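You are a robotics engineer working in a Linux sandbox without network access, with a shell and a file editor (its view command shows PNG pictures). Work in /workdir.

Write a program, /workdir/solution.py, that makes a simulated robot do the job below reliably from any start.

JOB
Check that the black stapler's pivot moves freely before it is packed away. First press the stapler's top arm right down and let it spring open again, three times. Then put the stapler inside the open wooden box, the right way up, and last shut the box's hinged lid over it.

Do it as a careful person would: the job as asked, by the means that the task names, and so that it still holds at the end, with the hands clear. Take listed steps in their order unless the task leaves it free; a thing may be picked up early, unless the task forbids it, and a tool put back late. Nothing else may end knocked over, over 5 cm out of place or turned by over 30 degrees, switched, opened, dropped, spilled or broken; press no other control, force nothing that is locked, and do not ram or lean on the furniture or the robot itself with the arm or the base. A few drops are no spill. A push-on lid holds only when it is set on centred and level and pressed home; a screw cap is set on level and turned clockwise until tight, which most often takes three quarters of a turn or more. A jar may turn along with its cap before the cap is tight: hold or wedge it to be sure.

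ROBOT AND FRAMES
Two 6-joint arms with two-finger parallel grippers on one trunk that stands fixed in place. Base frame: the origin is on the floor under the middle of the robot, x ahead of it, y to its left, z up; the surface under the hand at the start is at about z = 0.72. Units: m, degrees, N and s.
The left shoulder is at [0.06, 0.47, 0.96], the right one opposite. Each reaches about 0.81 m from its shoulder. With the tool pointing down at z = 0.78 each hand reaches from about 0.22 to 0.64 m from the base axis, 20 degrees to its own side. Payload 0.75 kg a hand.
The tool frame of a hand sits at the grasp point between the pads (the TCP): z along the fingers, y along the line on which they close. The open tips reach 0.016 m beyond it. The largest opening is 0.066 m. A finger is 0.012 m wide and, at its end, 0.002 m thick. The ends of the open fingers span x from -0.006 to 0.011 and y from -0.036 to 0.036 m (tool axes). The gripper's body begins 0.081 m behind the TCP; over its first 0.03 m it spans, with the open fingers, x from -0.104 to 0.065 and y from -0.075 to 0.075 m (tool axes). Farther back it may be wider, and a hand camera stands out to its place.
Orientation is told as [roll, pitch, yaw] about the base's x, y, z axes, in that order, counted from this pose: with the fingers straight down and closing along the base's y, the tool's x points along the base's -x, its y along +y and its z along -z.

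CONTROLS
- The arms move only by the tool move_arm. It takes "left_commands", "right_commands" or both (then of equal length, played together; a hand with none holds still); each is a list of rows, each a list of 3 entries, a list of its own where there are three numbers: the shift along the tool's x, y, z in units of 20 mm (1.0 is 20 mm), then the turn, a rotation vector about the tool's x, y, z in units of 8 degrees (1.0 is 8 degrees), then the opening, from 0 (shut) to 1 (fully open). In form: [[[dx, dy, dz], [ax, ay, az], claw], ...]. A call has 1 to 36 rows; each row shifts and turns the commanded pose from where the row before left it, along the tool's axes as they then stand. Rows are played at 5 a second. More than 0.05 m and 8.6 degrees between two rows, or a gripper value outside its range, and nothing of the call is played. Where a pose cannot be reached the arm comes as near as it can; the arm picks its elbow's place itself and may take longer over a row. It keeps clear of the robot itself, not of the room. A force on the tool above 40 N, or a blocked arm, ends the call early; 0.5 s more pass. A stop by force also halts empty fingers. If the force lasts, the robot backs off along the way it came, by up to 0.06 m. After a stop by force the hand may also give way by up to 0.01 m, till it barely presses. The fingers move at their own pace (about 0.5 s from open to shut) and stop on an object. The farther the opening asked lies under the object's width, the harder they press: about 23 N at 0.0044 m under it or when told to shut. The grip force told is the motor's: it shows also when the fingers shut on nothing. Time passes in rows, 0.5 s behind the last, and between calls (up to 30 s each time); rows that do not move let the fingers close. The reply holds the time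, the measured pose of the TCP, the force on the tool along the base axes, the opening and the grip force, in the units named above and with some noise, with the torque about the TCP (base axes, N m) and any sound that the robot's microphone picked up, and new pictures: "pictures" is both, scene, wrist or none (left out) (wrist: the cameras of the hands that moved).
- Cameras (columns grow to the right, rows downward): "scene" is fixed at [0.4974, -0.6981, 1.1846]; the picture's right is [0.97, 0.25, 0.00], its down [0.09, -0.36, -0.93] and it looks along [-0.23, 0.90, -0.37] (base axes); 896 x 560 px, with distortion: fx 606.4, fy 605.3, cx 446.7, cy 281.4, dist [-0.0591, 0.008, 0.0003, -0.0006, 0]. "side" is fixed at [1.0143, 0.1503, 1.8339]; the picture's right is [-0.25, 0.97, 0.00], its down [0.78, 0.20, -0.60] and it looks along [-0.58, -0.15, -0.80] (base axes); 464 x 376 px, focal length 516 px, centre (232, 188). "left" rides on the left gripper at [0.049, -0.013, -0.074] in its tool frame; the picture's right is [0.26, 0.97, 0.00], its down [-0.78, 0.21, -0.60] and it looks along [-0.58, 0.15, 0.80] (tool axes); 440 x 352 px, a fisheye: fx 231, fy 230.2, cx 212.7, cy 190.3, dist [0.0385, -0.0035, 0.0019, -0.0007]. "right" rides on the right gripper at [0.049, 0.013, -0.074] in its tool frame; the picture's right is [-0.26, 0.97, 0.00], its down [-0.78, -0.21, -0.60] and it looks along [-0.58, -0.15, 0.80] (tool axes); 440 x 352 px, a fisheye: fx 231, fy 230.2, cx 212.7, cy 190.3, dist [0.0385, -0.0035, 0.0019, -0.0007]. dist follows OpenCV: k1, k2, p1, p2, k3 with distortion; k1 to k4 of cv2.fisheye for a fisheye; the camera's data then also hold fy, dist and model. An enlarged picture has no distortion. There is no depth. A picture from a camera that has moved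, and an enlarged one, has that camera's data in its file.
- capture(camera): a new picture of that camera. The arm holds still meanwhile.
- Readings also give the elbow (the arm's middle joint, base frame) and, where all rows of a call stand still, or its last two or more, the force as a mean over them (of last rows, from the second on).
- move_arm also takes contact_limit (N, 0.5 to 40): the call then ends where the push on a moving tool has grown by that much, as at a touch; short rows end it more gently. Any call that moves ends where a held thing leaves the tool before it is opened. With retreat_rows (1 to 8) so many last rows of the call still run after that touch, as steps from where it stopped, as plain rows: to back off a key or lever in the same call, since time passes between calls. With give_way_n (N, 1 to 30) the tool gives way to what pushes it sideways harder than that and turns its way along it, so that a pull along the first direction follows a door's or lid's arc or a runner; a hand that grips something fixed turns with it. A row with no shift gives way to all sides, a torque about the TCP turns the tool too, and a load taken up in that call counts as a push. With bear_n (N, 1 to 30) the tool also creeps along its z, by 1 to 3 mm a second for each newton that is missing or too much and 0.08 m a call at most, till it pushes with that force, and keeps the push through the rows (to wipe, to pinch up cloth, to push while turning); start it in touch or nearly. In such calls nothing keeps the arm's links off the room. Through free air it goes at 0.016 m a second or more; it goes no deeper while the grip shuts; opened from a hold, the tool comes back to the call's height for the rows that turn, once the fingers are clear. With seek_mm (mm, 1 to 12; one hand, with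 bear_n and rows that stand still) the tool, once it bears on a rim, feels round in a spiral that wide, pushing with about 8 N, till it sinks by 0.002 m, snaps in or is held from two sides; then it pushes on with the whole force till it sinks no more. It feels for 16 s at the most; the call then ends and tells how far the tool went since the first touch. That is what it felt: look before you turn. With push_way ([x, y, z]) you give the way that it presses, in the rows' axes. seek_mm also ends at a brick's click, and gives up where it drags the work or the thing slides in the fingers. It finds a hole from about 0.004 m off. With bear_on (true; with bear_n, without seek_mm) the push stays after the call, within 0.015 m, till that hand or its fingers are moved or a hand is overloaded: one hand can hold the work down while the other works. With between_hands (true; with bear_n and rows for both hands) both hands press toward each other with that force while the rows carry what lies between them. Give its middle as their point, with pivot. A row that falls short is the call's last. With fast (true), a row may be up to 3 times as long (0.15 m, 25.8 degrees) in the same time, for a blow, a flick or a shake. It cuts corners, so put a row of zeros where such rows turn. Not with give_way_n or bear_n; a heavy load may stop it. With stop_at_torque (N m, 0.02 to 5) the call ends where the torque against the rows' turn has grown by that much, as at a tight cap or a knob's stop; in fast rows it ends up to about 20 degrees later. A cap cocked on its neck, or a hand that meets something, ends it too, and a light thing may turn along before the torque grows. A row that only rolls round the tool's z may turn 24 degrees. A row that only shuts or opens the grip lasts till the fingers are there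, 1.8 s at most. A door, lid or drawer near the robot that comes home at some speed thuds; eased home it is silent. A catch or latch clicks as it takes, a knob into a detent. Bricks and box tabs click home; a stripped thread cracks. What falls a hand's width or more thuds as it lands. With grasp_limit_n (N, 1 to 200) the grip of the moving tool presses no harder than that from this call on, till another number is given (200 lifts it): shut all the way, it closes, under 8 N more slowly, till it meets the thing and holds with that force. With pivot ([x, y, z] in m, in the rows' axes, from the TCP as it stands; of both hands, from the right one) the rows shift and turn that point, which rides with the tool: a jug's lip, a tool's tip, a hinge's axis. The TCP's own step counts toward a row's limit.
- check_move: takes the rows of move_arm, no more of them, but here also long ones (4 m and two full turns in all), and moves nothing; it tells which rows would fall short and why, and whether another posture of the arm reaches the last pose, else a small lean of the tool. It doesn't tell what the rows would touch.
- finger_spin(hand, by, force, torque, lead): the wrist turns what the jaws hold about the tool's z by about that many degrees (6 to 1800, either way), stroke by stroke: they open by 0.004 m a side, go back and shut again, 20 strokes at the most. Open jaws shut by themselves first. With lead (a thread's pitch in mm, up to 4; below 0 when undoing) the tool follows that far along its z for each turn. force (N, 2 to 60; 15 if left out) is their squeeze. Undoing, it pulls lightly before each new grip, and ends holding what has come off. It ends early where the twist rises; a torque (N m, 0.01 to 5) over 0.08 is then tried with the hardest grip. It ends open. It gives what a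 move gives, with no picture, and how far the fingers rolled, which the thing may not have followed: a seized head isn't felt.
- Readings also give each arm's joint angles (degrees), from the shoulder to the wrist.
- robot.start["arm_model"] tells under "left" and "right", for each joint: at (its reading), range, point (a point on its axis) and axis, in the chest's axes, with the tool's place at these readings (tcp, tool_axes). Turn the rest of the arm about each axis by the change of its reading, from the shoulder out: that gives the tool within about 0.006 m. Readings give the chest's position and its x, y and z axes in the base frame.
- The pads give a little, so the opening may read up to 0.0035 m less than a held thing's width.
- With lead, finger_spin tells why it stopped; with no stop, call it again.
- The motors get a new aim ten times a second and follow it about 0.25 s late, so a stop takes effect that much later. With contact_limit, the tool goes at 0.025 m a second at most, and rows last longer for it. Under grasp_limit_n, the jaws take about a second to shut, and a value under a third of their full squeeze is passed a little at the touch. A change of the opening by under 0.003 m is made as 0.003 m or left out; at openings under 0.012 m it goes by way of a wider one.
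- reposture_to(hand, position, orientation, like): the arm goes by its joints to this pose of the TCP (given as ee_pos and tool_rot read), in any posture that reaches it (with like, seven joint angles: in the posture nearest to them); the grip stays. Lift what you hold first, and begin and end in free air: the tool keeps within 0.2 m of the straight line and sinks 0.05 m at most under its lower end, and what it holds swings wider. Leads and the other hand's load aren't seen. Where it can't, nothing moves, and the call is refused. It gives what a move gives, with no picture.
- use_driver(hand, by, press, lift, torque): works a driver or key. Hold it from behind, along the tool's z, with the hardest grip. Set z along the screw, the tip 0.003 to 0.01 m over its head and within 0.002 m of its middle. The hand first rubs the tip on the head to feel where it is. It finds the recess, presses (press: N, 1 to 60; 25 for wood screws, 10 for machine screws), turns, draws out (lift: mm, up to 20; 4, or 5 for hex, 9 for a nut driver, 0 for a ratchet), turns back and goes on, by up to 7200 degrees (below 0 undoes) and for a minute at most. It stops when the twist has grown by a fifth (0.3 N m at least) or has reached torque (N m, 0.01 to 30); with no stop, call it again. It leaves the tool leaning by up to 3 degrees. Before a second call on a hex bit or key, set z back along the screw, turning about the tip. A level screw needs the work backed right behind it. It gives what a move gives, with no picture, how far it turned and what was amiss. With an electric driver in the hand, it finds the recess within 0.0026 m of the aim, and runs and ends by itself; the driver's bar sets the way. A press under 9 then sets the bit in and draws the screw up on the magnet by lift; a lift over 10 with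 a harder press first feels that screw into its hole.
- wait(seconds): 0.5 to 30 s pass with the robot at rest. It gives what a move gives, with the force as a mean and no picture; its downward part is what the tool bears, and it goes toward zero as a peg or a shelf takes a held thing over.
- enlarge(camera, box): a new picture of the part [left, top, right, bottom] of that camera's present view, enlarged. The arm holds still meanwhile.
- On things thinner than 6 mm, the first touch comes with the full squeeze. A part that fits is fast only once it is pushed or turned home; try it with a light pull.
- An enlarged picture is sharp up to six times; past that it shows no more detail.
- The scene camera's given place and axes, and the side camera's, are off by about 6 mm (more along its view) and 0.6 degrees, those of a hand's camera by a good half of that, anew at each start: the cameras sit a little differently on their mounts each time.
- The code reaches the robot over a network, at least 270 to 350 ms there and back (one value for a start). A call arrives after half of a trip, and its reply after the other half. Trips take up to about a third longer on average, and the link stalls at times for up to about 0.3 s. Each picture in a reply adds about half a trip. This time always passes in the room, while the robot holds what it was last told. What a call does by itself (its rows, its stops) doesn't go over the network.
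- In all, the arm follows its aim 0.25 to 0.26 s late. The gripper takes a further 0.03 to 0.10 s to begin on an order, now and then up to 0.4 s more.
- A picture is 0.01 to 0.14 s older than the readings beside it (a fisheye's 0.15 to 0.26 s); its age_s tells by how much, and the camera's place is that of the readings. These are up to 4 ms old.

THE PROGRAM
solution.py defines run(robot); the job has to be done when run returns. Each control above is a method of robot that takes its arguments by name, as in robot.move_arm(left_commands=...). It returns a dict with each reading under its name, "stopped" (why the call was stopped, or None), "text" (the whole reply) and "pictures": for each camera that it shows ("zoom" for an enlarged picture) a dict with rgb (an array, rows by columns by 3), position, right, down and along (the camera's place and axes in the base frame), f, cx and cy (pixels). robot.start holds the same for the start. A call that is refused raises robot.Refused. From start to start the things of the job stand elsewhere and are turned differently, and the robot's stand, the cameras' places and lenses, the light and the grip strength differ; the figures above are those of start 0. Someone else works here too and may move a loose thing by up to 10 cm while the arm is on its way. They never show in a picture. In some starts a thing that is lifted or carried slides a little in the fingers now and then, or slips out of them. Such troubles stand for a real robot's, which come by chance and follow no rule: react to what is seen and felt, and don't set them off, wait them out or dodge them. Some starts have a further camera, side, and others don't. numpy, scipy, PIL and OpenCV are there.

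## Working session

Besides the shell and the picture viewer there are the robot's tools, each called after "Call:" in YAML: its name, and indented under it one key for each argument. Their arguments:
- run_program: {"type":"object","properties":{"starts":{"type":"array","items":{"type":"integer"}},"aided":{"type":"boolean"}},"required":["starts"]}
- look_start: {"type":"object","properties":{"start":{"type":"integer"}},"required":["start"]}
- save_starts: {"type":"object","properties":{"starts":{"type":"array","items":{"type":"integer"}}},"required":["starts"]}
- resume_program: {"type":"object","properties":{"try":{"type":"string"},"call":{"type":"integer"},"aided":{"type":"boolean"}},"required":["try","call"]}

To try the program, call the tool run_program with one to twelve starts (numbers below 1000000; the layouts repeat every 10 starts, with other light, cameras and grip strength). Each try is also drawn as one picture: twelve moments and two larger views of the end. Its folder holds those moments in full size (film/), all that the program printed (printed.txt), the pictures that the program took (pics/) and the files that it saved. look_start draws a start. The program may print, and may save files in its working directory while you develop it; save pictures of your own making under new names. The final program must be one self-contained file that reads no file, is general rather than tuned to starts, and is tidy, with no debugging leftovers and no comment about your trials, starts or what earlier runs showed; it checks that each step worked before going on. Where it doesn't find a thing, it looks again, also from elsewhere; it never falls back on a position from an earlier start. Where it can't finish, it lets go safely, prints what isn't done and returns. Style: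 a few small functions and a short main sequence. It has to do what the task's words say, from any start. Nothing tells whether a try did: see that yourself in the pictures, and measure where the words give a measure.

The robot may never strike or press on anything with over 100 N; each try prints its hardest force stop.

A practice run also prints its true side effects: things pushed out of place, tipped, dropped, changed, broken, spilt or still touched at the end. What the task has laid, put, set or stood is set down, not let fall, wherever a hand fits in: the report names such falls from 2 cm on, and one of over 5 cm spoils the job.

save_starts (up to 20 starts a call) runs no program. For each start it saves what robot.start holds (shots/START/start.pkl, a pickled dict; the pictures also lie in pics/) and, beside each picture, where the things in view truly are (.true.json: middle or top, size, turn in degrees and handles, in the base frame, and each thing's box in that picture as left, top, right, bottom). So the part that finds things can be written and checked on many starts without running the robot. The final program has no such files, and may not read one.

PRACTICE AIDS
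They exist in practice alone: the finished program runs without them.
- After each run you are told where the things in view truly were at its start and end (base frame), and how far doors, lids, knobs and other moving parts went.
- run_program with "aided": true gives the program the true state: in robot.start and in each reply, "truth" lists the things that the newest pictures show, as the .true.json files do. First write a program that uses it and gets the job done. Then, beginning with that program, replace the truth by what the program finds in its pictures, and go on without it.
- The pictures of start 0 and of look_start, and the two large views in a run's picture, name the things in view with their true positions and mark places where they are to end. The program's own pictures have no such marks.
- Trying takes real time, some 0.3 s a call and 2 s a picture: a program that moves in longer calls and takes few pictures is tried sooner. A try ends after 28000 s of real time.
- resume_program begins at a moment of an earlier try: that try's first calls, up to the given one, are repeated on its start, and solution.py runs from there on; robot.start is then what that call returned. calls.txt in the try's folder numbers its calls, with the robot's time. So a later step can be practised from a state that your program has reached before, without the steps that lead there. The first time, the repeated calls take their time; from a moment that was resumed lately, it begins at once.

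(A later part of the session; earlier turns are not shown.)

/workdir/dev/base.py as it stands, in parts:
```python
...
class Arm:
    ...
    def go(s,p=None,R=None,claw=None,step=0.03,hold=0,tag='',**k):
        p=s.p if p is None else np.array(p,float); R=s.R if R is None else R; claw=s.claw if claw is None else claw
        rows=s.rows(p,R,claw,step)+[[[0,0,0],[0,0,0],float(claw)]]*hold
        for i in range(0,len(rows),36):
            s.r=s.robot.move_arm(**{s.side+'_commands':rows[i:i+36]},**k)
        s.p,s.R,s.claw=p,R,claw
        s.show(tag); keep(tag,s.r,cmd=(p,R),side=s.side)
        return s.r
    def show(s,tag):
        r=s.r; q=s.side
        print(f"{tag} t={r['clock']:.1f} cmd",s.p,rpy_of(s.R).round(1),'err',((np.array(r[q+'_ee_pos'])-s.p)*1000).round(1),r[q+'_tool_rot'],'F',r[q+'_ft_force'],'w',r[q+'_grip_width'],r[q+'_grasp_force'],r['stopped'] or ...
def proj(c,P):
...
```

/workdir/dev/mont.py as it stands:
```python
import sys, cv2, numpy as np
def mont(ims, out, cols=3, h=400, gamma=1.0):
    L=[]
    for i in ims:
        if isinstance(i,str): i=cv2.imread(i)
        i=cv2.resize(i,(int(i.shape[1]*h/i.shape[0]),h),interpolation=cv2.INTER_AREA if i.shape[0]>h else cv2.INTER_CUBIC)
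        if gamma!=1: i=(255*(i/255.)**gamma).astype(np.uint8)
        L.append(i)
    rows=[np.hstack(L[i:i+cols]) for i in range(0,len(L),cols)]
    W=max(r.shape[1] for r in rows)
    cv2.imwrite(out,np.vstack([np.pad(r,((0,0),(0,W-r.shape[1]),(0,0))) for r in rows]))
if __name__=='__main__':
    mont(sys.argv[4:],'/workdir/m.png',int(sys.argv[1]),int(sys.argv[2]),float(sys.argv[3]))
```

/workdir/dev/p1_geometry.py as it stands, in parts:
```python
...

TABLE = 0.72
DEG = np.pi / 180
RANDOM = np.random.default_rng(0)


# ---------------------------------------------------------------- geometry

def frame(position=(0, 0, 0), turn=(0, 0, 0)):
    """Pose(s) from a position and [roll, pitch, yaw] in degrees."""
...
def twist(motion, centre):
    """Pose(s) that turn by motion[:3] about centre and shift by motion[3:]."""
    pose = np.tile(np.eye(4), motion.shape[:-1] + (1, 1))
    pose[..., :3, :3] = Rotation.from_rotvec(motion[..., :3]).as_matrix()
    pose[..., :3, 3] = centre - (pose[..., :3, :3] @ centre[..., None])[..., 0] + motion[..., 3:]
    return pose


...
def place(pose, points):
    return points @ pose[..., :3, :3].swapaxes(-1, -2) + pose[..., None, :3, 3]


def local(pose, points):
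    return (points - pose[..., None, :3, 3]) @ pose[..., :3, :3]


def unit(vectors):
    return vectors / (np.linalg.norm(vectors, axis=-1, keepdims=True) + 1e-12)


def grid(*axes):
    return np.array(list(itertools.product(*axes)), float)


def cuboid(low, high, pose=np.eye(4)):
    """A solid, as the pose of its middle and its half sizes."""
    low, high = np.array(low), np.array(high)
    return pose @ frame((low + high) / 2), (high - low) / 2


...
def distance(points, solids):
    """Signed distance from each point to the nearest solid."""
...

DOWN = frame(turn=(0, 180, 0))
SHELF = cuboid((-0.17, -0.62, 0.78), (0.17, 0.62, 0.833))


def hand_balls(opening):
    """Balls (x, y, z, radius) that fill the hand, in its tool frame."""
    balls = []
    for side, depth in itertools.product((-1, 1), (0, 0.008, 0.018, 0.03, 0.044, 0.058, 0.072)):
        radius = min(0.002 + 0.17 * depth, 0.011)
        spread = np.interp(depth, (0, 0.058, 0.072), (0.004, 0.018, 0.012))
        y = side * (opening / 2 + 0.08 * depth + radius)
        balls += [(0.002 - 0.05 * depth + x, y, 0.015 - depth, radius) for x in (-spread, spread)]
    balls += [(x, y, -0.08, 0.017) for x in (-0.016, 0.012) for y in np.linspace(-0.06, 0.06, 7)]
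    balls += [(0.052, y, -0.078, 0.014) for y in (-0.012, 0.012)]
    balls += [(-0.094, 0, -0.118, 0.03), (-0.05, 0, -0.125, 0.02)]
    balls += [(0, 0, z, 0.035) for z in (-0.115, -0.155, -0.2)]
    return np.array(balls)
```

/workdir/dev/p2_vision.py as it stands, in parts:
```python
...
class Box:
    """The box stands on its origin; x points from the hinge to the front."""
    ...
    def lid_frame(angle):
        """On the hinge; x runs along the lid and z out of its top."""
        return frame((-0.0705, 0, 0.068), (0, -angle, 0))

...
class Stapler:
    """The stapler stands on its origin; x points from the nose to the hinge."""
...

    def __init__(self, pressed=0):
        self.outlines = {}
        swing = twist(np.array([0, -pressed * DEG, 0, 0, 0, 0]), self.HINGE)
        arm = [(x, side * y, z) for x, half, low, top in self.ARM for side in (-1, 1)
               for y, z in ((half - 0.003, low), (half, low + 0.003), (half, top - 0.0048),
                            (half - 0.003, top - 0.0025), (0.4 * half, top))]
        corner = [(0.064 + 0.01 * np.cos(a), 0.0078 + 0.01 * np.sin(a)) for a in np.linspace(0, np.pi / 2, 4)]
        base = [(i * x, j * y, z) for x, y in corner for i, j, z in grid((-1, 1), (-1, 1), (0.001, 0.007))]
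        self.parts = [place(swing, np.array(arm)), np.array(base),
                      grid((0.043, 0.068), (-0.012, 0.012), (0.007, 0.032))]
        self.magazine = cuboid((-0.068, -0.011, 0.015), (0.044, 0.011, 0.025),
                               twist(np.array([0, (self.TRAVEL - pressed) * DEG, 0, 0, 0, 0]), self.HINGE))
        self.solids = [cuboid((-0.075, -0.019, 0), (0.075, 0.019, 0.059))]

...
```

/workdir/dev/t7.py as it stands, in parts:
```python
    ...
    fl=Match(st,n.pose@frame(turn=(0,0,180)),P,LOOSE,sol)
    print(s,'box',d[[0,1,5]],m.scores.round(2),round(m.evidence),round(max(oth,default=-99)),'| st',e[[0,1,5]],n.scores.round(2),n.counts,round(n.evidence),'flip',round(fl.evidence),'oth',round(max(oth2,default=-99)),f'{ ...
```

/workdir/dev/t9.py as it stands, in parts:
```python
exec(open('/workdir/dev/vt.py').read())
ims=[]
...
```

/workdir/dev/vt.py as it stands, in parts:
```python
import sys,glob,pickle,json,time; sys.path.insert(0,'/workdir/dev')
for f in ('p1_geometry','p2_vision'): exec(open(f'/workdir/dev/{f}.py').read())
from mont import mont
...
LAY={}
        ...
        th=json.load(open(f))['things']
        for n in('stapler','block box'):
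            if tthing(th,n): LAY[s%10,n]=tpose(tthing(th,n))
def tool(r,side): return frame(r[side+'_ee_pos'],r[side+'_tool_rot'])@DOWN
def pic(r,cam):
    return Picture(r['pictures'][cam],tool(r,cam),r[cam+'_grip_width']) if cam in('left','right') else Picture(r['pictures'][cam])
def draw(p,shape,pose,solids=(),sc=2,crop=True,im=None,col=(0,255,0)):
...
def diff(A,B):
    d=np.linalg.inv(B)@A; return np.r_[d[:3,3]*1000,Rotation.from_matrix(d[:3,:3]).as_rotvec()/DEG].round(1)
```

View /workdir/m.png

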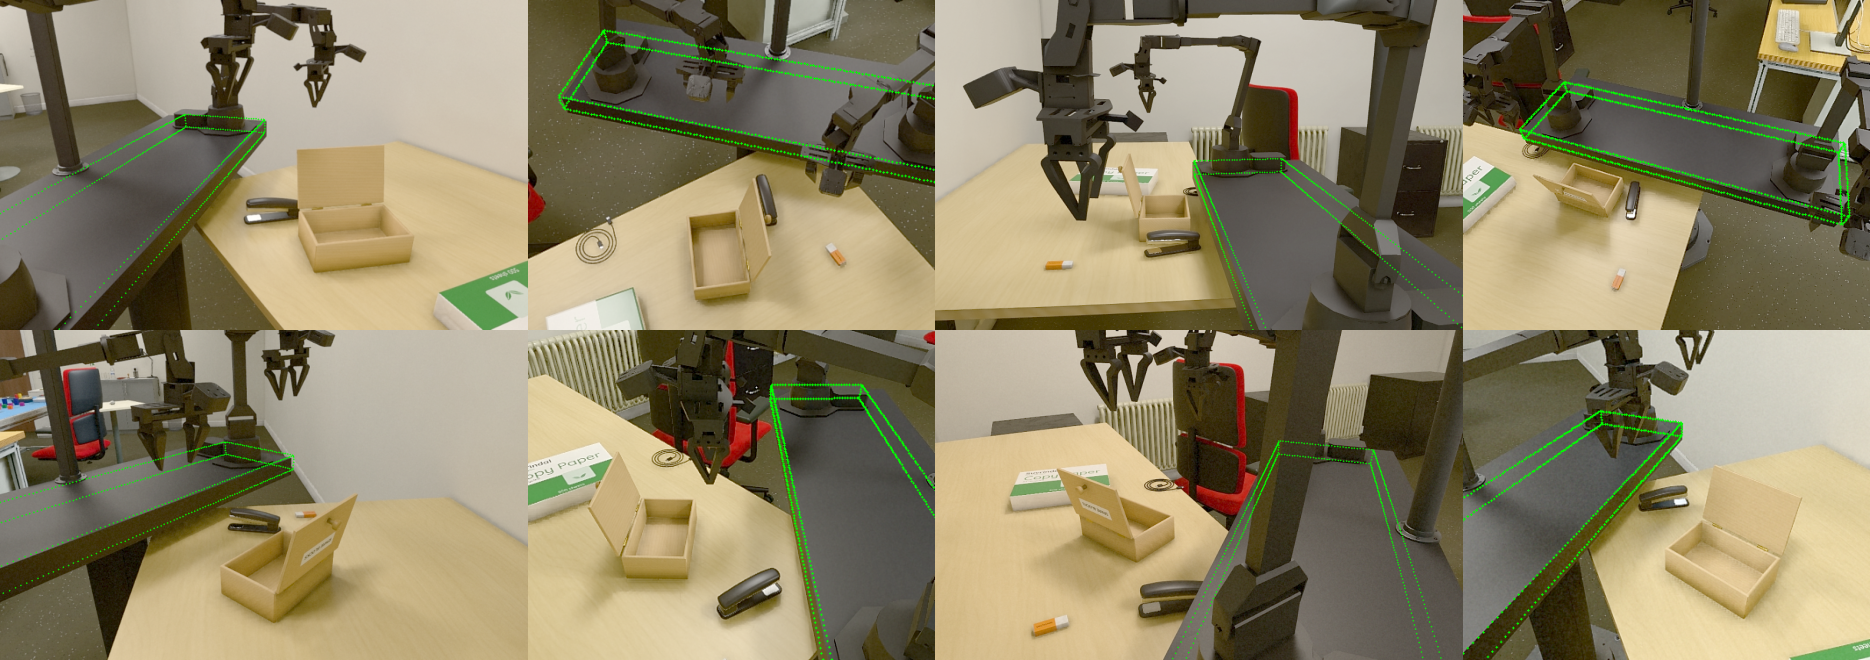

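```bash
cd /workdir; export OMP_NUM_THREADS=1 OPENBLAS_NUM_THREADS=1
python3 - <<'E'
s=open('dev/p1_geometry.py').read()
s=s.replace("SHELF = cuboid((-0.17, -0.62, 0.78), (0.17, 0.62, 0.833))","SHELF = cuboid((-0.22, -0.62, 0.78), (0.168, 0.62, 0.833))")
s=s.replace('''def unit(vectors):
    return vectors / (np.linalg.norm(vectors, axis=-1, keepdims=True) + 1e-12)
''','''def length(vectors):
    return np.linalg.norm(vectors, axis=-1)


def unit(vectors):
    return vectors / (length(vectors)[..., None] + 1e-12)


def raised(poses, height):
    return frame((0, 0, height)) @ poses
''')
s=s.replace('''DOWN = frame(''','''UP = np.array([0.0, 0, 1])
DOWN = frame(''')
s=s.replace('''RANDOM = np.random.default_rng(0)
''','''RANDOM = np.random.default_rng(0)


class Trouble(Exception):
    """A step did not go as planned."""
''')
s=s.replace('''    """Balls (x, y, z, radius) that fill the hand, in its tool frame."""''','''    """Balls (x, y, z, radius) that fill the hand, in its tool frame; the fingers come first."""''')
s=s.replace('''

def hand_balls''','''OPEN, FINGER_BALLS = 0.066, 28


def hand_balls''')
open('dev/p1_geometry.py','w').write(s)
E
cat > dev/p3_arm.py <<'E'


# ---------------------------------------------------------------- arms

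class Arm:
    """One arm: what it can reach, and moves to true poses in spite of its soft joints."""
    LINK, HAND, SPAN = 0.303, 0.2, 0.594

    def __init__(self, robot, side):
        self.robot, self.side = robot, side
        self.shoulder = np.array([0.06, 0.47 if side == "left" else -0.47, 0.96])
        self.error = np.zeros(6)  # true pose against read pose, in the wrist's axes
        self.doubt = np.repeat((3 * DEG, 0.005), 3)
        self.read(robot.start)
        self.command, self.opening = self.reading, OPEN
        self.load = None  # pose of the held stapler in the tool frame

    def read(self, reply):
        self.reading = frame(reply[self.side + "_ee_pos"], reply[self.side + "_tool_rot"]) @ DOWN
        self.width, self.force = reply[self.side + "_grip_width"], np.array(reply[self.side + "_ft_force"])

    def posture(self, position, pointing):
        """Elbow, wrist, and the tool's axes when the wrist is not rolled."""
        wrist = position - self.HAND * pointing
        out = wrist - self.shoulder
        bend = np.sqrt(np.maximum(self.LINK ** 2 - length(out) ** 2 / 4, 0))
        elbow = self.shoulder + out / 2 + bend[..., None] * unit(np.cross(out, np.cross(UP, out)))
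        across = unit(np.cross(wrist - elbow, pointing))
        return elbow, wrist, np.stack([np.cross(across, pointing), across, pointing], -1)

    def axes(self, poses):
        return self.posture(poses[..., :3, 3], poses[..., :3, 2])[2]

    def roll(self, poses):
        turn = self.axes(poses).swapaxes(-1, -2) @ poses[..., :3, :3]
        return np.arctan2(turn[..., 1, 0], turn[..., 0, 0]) / DEG

    def corrected(self, pose, sign=1):
        """The true pose for a read one; with sign -1, the other way round."""
        return twist(sign * (self.error.reshape(2, 3) @ self.axes(pose).T).ravel(), pose[:3, 3]) @ pose

    @property
    def pose(self):
        return self.corrected(self.reading)

    def learn(self, seen_error):
        """Takes in that the hand's camera saw things turned and shifted by that much."""
        self.error -= (seen_error.reshape(2, 3) @ self.axes(self.reading)).ravel()
        self.doubt = np.maximum(0.6 * self.doubt, np.repeat((1.3 * DEG, 0.003), 3))

    def balls(self, poses, opening, load=None):
        """Centres and radii of balls that fill hand, load and forearm at these poses."""
        hand = hand_balls(opening)
        if load is not None:
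            hand = np.vstack([hand, np.column_stack([place(load, Stapler.BALLS[:, :3]), Stapler.BALLS[:, 3]])])
        elbow, wrist, _ = self.posture(poses[..., :3, 3], poses[..., :3, 2])
        forearm = wrist[..., None, :] + np.linspace(0.15, 1, 7)[:, None] * (elbow - wrist)[..., None, :]
        return np.concatenate([place(poses, hand[:, :3]), forearm], -2), np.r_[hand[:, 3], [0.032] * 7]

    def strain(self, poses):
        """How near the poses lie to the joints' limits; over 1 is too near."""
        elbow, wrist, axes = self.posture(poses[..., :3, 3], poses[..., :3, 2])
        span, sideways = length(wrist - self.shoulder), unit(np.cross(UP, wrist - self.shoulder))
        pitch = np.arccos(np.sum(unit(wrist - elbow) * poses[..., :3, 2], axis=-1)) / DEG
        swivel = np.arccos(np.clip(np.sum(sideways * axes[..., 1], axis=-1), -1, 1)) / DEG
        degrees = np.min([pitch - 15, 121 - pitch, 95 - swivel, 166 - np.abs(self.roll(poses))], axis=0)
        return np.exp((span - self.SPAN) / 0.011) + np.exp((0.22 - span) / 0.02) + np.exp(-degrees / 4)

    def risk(self, poses, solids, opening=OPEN, load=None, skip=0, room=0.007):
        """Strain, plus how near the hand (from ball skip on) comes to things; over 1 is too near."""
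        centres, radii = self.balls(poses, opening, load)
        gaps = distance(centres[..., skip:, :], [SHELF, *solids]) - radii[skip:]
        body = slice(FINGER_BALLS, len(hand_balls(opening)))
        headroom = centres[..., body, 2] - radii[body] - CLUTTER
        return self.strain(poses) + np.exp((room - np.minimum(gaps.min(-1), headroom.min(-1))) / 0.008)

    def way(self, knots, goal, count):
        """Poses along straight legs through the knots; the hand leans out where it must to reach."""
        start, steps = self.pose, np.linspace(0, 1, count)
        run = np.r_[0, np.cumsum(length(np.diff(knots, axis=0)) + 1e-6)]
        position = np.column_stack([np.interp(steps * run[-1], run, column) for column in knots.T])
        blend = np.interp(steps * run[-1], run[[1, -2]], (0, 1))
        pointing = unit(start[:3, 2] + blend[:, None] * (goal - start)[:3, 2])
        limit = max(self.SPAN - 0.03, *(length(end[:3, 3] - self.HAND * end[:3, 2] - self.shoulder) for end in (start, goal)))
        for _ in range(12):
            out = position - self.HAND * pointing - self.shoulder
            pointing = unit(position - self.shoulder - unit(out) * np.minimum(length(out), limit)[:, None])
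        poses = frame(position, np.outer(np.interp(blend, (0, 1), self.roll(np.array([start, goal]))), UP))
        poses[:, :3, :3] = self.posture(position, pointing)[2] @ poses[:, :3, :3]
        return poses

    def route(self, goal, solids):
        """The knots of a short way to the goal that keeps well clear of the solids."""
        start, end = self.pose[:3, 3], goal[:3, 3]
        aside, best = unit(np.cross(UP, end - start)), (np.inf, None)
        for height, detour in grid((0, 0.88, 0.92, 0.97, 1.02, 1.06), (0, -0.06, 0.06, -0.13, 0.13, -0.2, 0.2)):
            first, last = (np.r_[point[:2], max(point[2], height)] for point in (start, end))
            for share in (0.5,) if detour == 0 else (0.25, 0.5, 0.75):
                knots = np.array([start, first, first + share * (last - first) + detour * aside, last, end])
                cost = length(np.diff(knots, axis=0)).sum()
                if cost < best[0]:
                    risks = self.risk(self.way(knots, goal, 30), solids, self.width, self.load, room=0.02)
                    cost += np.maximum(risks - np.linspace(risks[0], risks[-1], 30), 0).max() + 0.3 * risks.mean()
                    best = min(best, (cost, knots), key=lambda entry: entry[0])
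        return best[1]

    def play(self, poses, openings, step=0.03, **options):
        """Commands the poses in turn, at most step apart; tells why the arm was stopped, if it was."""
        rows = []
        for pose, opening in zip(poses, np.broadcast_to(openings, len(poses))):
            turn = Rotation.from_matrix(self.command[:3, :3].T @ pose[:3, :3]).as_rotvec()
            shift = local(self.command, pose[None, :3, 3])[0]
            count = int(max(length(shift) / step, length(turn) / (8 * DEG))) + 1
            rows += [[(Rotation.from_rotvec(-turn * index / count).apply(shift) / count / 0.02).tolist(),
                      (turn / count / (8 * DEG)).tolist(), float(opening / OPEN)] for index in range(count)]
            self.command, self.opening = pose, opening
        for first in range(0, len(rows), 36):
            reply = self.robot.move_arm(**{self.side + "_commands": rows[first:first + 36]}, pictures="none", **options)
            self.read(reply)
            if reply["stopped"]:
                self.command = self.reading
                return reply["stopped"]
        return None
E
python3 - <<'E'
s=open('/workdir/dev/p1_geometry.py').read()
s=s.replace("TABLE = 0.72\n","TABLE = 0.72\nCLUTTER = TABLE + 0.05  # other things on the table stay under this height\n")
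open('/workdir/dev/p1_geometry.py','w').write(s)
s=open('/workdir/dev/p2_vision.py').read()
s=s.replace('''    def __init__(self, pressed=0):''','''    BALLS = np.vstack([grid(np.linspace(-0.067, 0.067, 5), (-0.011, 0.011), [0.008], [0.008]),
                       grid((-0.056, 0, 0.056), [0], [0.04], [0.018])])

    def __init__(self, pressed=0):''')
open('/workdir/dev/p2_vision.py','w').write(s)
E
cat > dev/p4_plan.py <<'E'


# ---------------------------------------------------------------- plans

HOVER = 0.085  # how far above a grip the hand stops to look


def placed(solids, pose):
    return [(pose @ solid, half) for solid, half in solids]


def grips():
    """Hand poses on the stapler's top arm, in its frame, and how awkward each is."""
    along, pitch, flip = grid((-0.015, 0, 0.015), range(-35, 36, 5), (0, 180)).T
    poses = frame(np.outer(along, (1, 0, -0.12)) + (0, 0, 0.045), np.outer(pitch, (0, 1, 0)))
    return poses @ frame(turn=np.outer(flip, UP)) @ DOWN, 0.1 * (pitch / 30) ** 2 + 0.15 * (along / 0.015) ** 2


def berths():
    """Poses for the stapler in the box's frame, and how tight each is."""
    x, y, yaw, flip = grid((0, 0.012, 0.024), (-0.008, 0, 0.008), range(-24, 25, 8), (-90, 90)).T
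    poses = frame(np.column_stack([x, y, np.full(len(x), Box.FLOOR)]), np.outer(yaw + flip, UP))
    gaps = distance(place(poses, Stapler.BALLS[:, :3]), Box().body[1:]) - Stapler.BALLS[:, 3]
    return poses, np.exp((0.007 - gaps.min(1)) / 0.008)


def column_risk(arm, poses, solids, opening=OPEN):
    """The risk of coming straight down to the poses from the height of a look."""
    column = np.array([raised(poses, height) for height in (0, HOVER / 2, HOVER)])
    risks = arm.strain(column).max(0)
    near = risks < 3
    risks[near] = arm.risk(column[:, near], solids, opening).max(0)
    return risks


def plan_transfer(arm, source, targets, target_costs, solids):
    """(cost, grip, target) for the best way to take the stapler from source to one of the targets."""
    poses, costs = grips()
    costs = costs + column_risk(arm, source @ poses, solids + placed(Stapler().solids, source))
    best = np.argsort(costs)[:24]
    totals = costs[best, None] + target_costs + column_risk(arm, targets @ poses[best, None], solids, 0.05)
    grip, target = np.unravel_index(totals.argmin(), totals.shape)
    return totals.min(), poses[best[grip]], targets[target]


LID_ANGLES = np.array([104, 90, 75, 60, 45, 30, 18, 9, 2.5])
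LID_OPENINGS = np.interp(LID_ANGLES, (18, 50, 80, 104), (OPEN, 0.04, 0.04, OPEN))


def lid_sweeps():
    """Ways in the box's frame that take the lid's edge between the fingers from open to shut.

    Each has two poses that lead in, one for each of LID_ANGLES, and one that slides the finger out.
    """
    along, first, last, slant, flip = grid((-0.075, -0.045, 0.045, 0.075), (-10, 5, 20, 32), (20, 35, 50, 62),
                                           range(-45, 46, 15), (-90, 90)).T[..., None]
    lean = last + (first - last) * LID_ANGLES / Box.LID_OPEN
    hand = frame(turn=np.stack(np.broadcast_arrays(slant, lean, 0), -1)) @ frame(turn=flip[..., None] * UP) @ DOWN
    skew = (lean + LID_ANGLES - 90) * DEG
    tip = np.broadcast_arrays(0.12 - LID_OPENINGS * np.maximum(np.sin(skew), 0), along,
                              -LID_OPENINGS / 2 * np.cos(skew) * LID_ANGLES / Box.LID_OPEN)
    lids = np.array([Box.lid_frame(angle) for angle in LID_ANGLES])
    forward = hand[..., :3, 1] * np.sign(hand[..., :1, 1])
    hand[..., :3, 3] = (place(lids, np.stack(tip, -1)[..., None, :])[..., 0, :]
                        - forward * LID_OPENINGS[:, None] / 2 - 0.016 * hand[..., :3, 2])
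    back = unit(UP - hand[:, :1, :3, 2])
    sweeps = np.concatenate([frame(back * [[0.06], [0.03]]) @ hand[:, :1], hand, frame((0.04, 0, 0)) @ hand[:, -1:]], 1)
    return sweeps, (0.1 * (slant / 30) ** 2 + 0.2 * ((last - 55) / 20) ** 2 + 0.05 * ((first - 5) / 20) ** 2
                    + 0.05 * (along / 0.075) ** 2)[:, 0]


def plan_lid(arm, box_pose):
    """(cost, sweep in the box's frame) for the best way to shut the lid."""
    sweeps, costs = lid_sweeps()
    costs = costs + arm.strain(box_pose @ sweeps).max(1)
    best = np.argsort(costs)[:200]
    poses, box = box_pose @ sweeps[best], Box()
    lids = box_pose @ np.array([Box(angle).lid[0][0] for angle in LID_ANGLES])
    costs = costs[best] + np.maximum(
        arm.risk(poses[:, :3], placed(box.solids, box_pose), room=0).max(1),
        arm.risk(poses[:, 2:-1], placed(box.body, box_pose) + [(lids, box.lid[0][1])], skip=FINGER_BALLS).max(1))
    return costs.min(), sweeps[best[costs.argmin()]]
E
sed -i "s/for f in ('p1_geometry','p2_vision')/for f in ('p1_geometry','p2_vision','p3_arm','p4_plan')/" dev/vt.py
cat > dev/t10.py <<'E'
exec(open('/workdir/dev/vt.py').read())
class R: start=pickle.load(open('shots/0/start.pkl','rb'))
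arms=[Arm(R,s) for s in('left','right')]
print(arms[0].roll(arms[0].reading),arms[0].posture(arms[0].reading[:3,3],arms[0].reading[:3,2])[0])
B,Bc=berths(); box=Box()
def lean(P): return np.round(np.arccos(-P[...,2,2])/DEG)
def span(a,P): return np.round(length(P[...,:3,3]-.2*P[...,:3,2]-a.shoulder),3)
def report(S,X,v=True):
    sol=placed(box.solids,X); t0=time.time()
    T=[plan_transfer(a,S,X@B,Bc,sol) for a in arms]; t1=time.time()
    L=[plan_lid(a,X) for a in arms]; t2=time.time()
    i=int(np.argmin([t[0] for t in T])); j=int(np.argmin([t[0] for t in L])); c,g,tg=T[i]; a=arms[i]; sw=X@L[j][1]
    if v: print('T',np.round([min(t[0],99) for t in T],2),a.side,'gx',g[0,3].round(3),'lean',lean(g),'span',span(a,S@g),span(a,tg@g),span(a,raised(tg@g,HOVER)),'berth',diff(tg,X)[[0,1,5]],'| L',np.round([min(t[0],99) for t in L],2),arms[j].side,'y',L[j][1][-1,1,3].round(3),lean(sw[[2,-1]]),span(arms[j],sw[[0,2,6,-1]]),f'{t1-t0:.1f} {t2-t1:.1f}')
    return c,L[j][0]
if __name__=='__main__':
    for s in range(10):
        print(s,end=' '); report(LAY[s,'stapler'],LAY[s,'block box'])
E
python3 dev/t10.py
```

```text
-35.157616668155256 [0.1609 0.3987 1.2367]
0 T [4.21 1.29] right gx 0.0 lean 25.0 span 0.542 0.568 0.573 berth [ 0.  0. 98.] | L [99.    0.54] right y -0.079 [25. 51.] [0.56  0.556 0.493 0.472] 0.2 0.3
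1 T [ 1.13 99.  ] left gx 0.0 lean 15.0 span 0.328 0.526 0.534 berth [  0.   0. -74.] | L [0.71 2.13] left y -0.075 [20. 49.] [0.565 0.557 0.428 0.352] 0.4 0.3
2 T [99.   1.3] right gx -0.015 lean 15.0 span 0.489 0.363 0.374 berth [ 0.  0. 98.] | L [3.32 0.76] right y -0.045 [ 5. 20.] [0.455 0.432 0.345 0.291] 0.4 0.3
3 T [ 1.58 99.  ] left gx 0.0 lean 30.0 span 0.392 0.579 0.583 berth [  0.   0. -82.] | L [ 0.72 99.  ] left y -0.086 [45. 62.] [0.425 0.43  0.508 0.578] 0.1 0.3
4 T [ 1.17 99.  ] left gx 0.0 lean 15.0 span 0.301 0.556 0.564 berth [  0.   0. 106.] | L [ 0.45 12.45] left y -0.086 [45. 62.] [0.364 0.364 0.465 0.547] 0.2 0.3
5 T [2.31 3.38] left gx 0.0 lean 30.0 span 0.398 0.582 0.586 berth [ 12.  -8. -98.] | L [0.89 1.44] left y -0.086 [45. 54.] [0.441 0.445 0.519 0.58 ] 0.3 0.3
6 T [99.   1.6] right gx 0.0 lean 30.0 span 0.579 0.54 0.544 berth [  0.   0. -82.] | L [99.    0.23] right y -0.053 [31. 55.] [0.54  0.536 0.492 0.506] 0.2 0.3
7 T [1.54 2.15] left gx 0.0 lean 25.0 span 0.457 0.548 0.553 berth [  0.   0. -82.] | L [0.23 1.61] left y -0.053 [31. 55.] [0.504 0.499 0.498 0.539] 0.5 0.4
8 T [ 1.2  14.01] left gx 0.0 lean 25.0 span 0.447 0.541 0.547 berth [ 0.  0. 98.] | L [0.37 1.74] left y -0.079 [16. 51.] [0.57  0.559 0.477 0.455] 0.2 0.4
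9 T [ 1.26 14.85] left gx 0.0 lean 25.0 span 0.384 0.563 0.569 berth [ 0.  0. 98.] | L [0.54 2.37] left y -0.086 [45. 62.] [0.398 0.401 0.489 0.565] 0.2 0.4
```

```bash
cd /workdir; export OMP_NUM_THREADS=1 OPENBLAS_NUM_THREADS=1; cat > dev/t11.py <<'E'
__name__='x'; exec(open('/workdir/dev/t10.py').read())
def gaps(a,P,sol,op):
    c,r=a.balls(P,op); g=distance(c,sol)-r; n=len(hand_balls(op))
    return np.round(1000*np.array([g[...,:28].min(),g[...,28:n].min(),g[...,n:].min(),(c[...,28:n,2]-r[28:n]).min()-CLUTTER])).astype(int)
for s in range(10):
    S,X=LAY[s,'stapler'],LAY[s,'block box']; sol=placed(box.solids,X)
    T=[plan_transfer(a,S,X@B,Bc,sol) for a in arms]; L=[plan_lid(a,X) for a in arms]
    i=int(np.argmin([t[0] for t in T])); j=int(np.argmin([t[0] for t in L])); c,g,tg=T[i]; a=arms[i]; sw=X@L[j][1]
    col=lambda P:np.array([raised(P,h) for h in(0,.04,.085)])
    print(s,'grip',gaps(a,col(S@g),sol+[SHELF],OPEN),gaps(a,S@g,placed(Stapler().solids,S),OPEN),round(a.roll(S@g)),'place',gaps(a,col(tg@g),sol,.05),round(a.roll(tg@g)),'| lid in',gaps(arms[j],sw[:3],sol,OPEN),'end',gaps(arms[j],sw[-2:],placed(box.body,X),OPEN),np.round(arms[j].roll(sw[[0,-1]])),np.round(arms[j].strain(sw).max(),2))
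E
python3 dev/t11.py
```

```text
-35.157616668155256 [0.1609 0.3987 1.2367]
0 grip [ 31  20 117  30] [ 14  21 161  30] 58 place [ 12  12 110  36] 21 | lid in [  8  41 175 163] end [  5  62 206  44] [ 29. -36.] 0.05
1 grip [ 77  66 185  43] [ 14  34 186  43] 133 place [ 12  13 132  49] 45 | lid in [  9  47 180 169] end [  6  68 219  48] [ 56. -40.] 0.25
2 grip [13 25 82 53] [ 14  44 176  53] 36 place [ 13  13 120  59] -34 | lid in [ 18  51 180 197] end [ 10  78 226  87] [-47.   8.] 0.03
3 grip [ 89  95 152  23] [ 14  15 164  23] 136 place [10 12 79 29] -46 | lid in [ 18  40 184 139] end [  0  51 189  24] [-53. -49.] 0.24
4 grip [ 36  35 157  43] [ 14  34 187  43] 128 place [12 13 77 49] -53 | lid in [ 18  40 183 139] end [  0  51 187  24] [-72. -60.] 0.04
5 grip [ 75  16 122  20] [ 14  30 164  20] 48 place [ 7  9 66 27] 151 | lid in [ 18  40 183 139] end [  3  54 197  40] [-58. -55.] 0.29
6 grip [78 56 61 23] [ 14  15 154  23] -34 place [ 10  12 102  29] -5 | lid in [ 23  33 164 171] end [  3  50 188  36] [ 28. -46.] 0.01
7 grip [  9  27 146  30] [ 14  21 167  30] -112 place [12 12 92 36] -20 | lid in [ 23  33 169 171] end [  3  50 182  36] [ 17. -44.] 0.01
8 grip [ 38  39 157  30] [ 14  21 167  30] 143 place [ 12  12 110  36] 20 | lid in [ 18  45 170 186] end [  5  62 206  44] [ 34. -40.] 0.11
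9 grip [ 57  25 130  30] [ 14  21 173  30] -96 place [12 12 76 36] -47 | lid in [ 18  40 184 139] end [  0  51 188  24] [-62. -54.] 0.08
```

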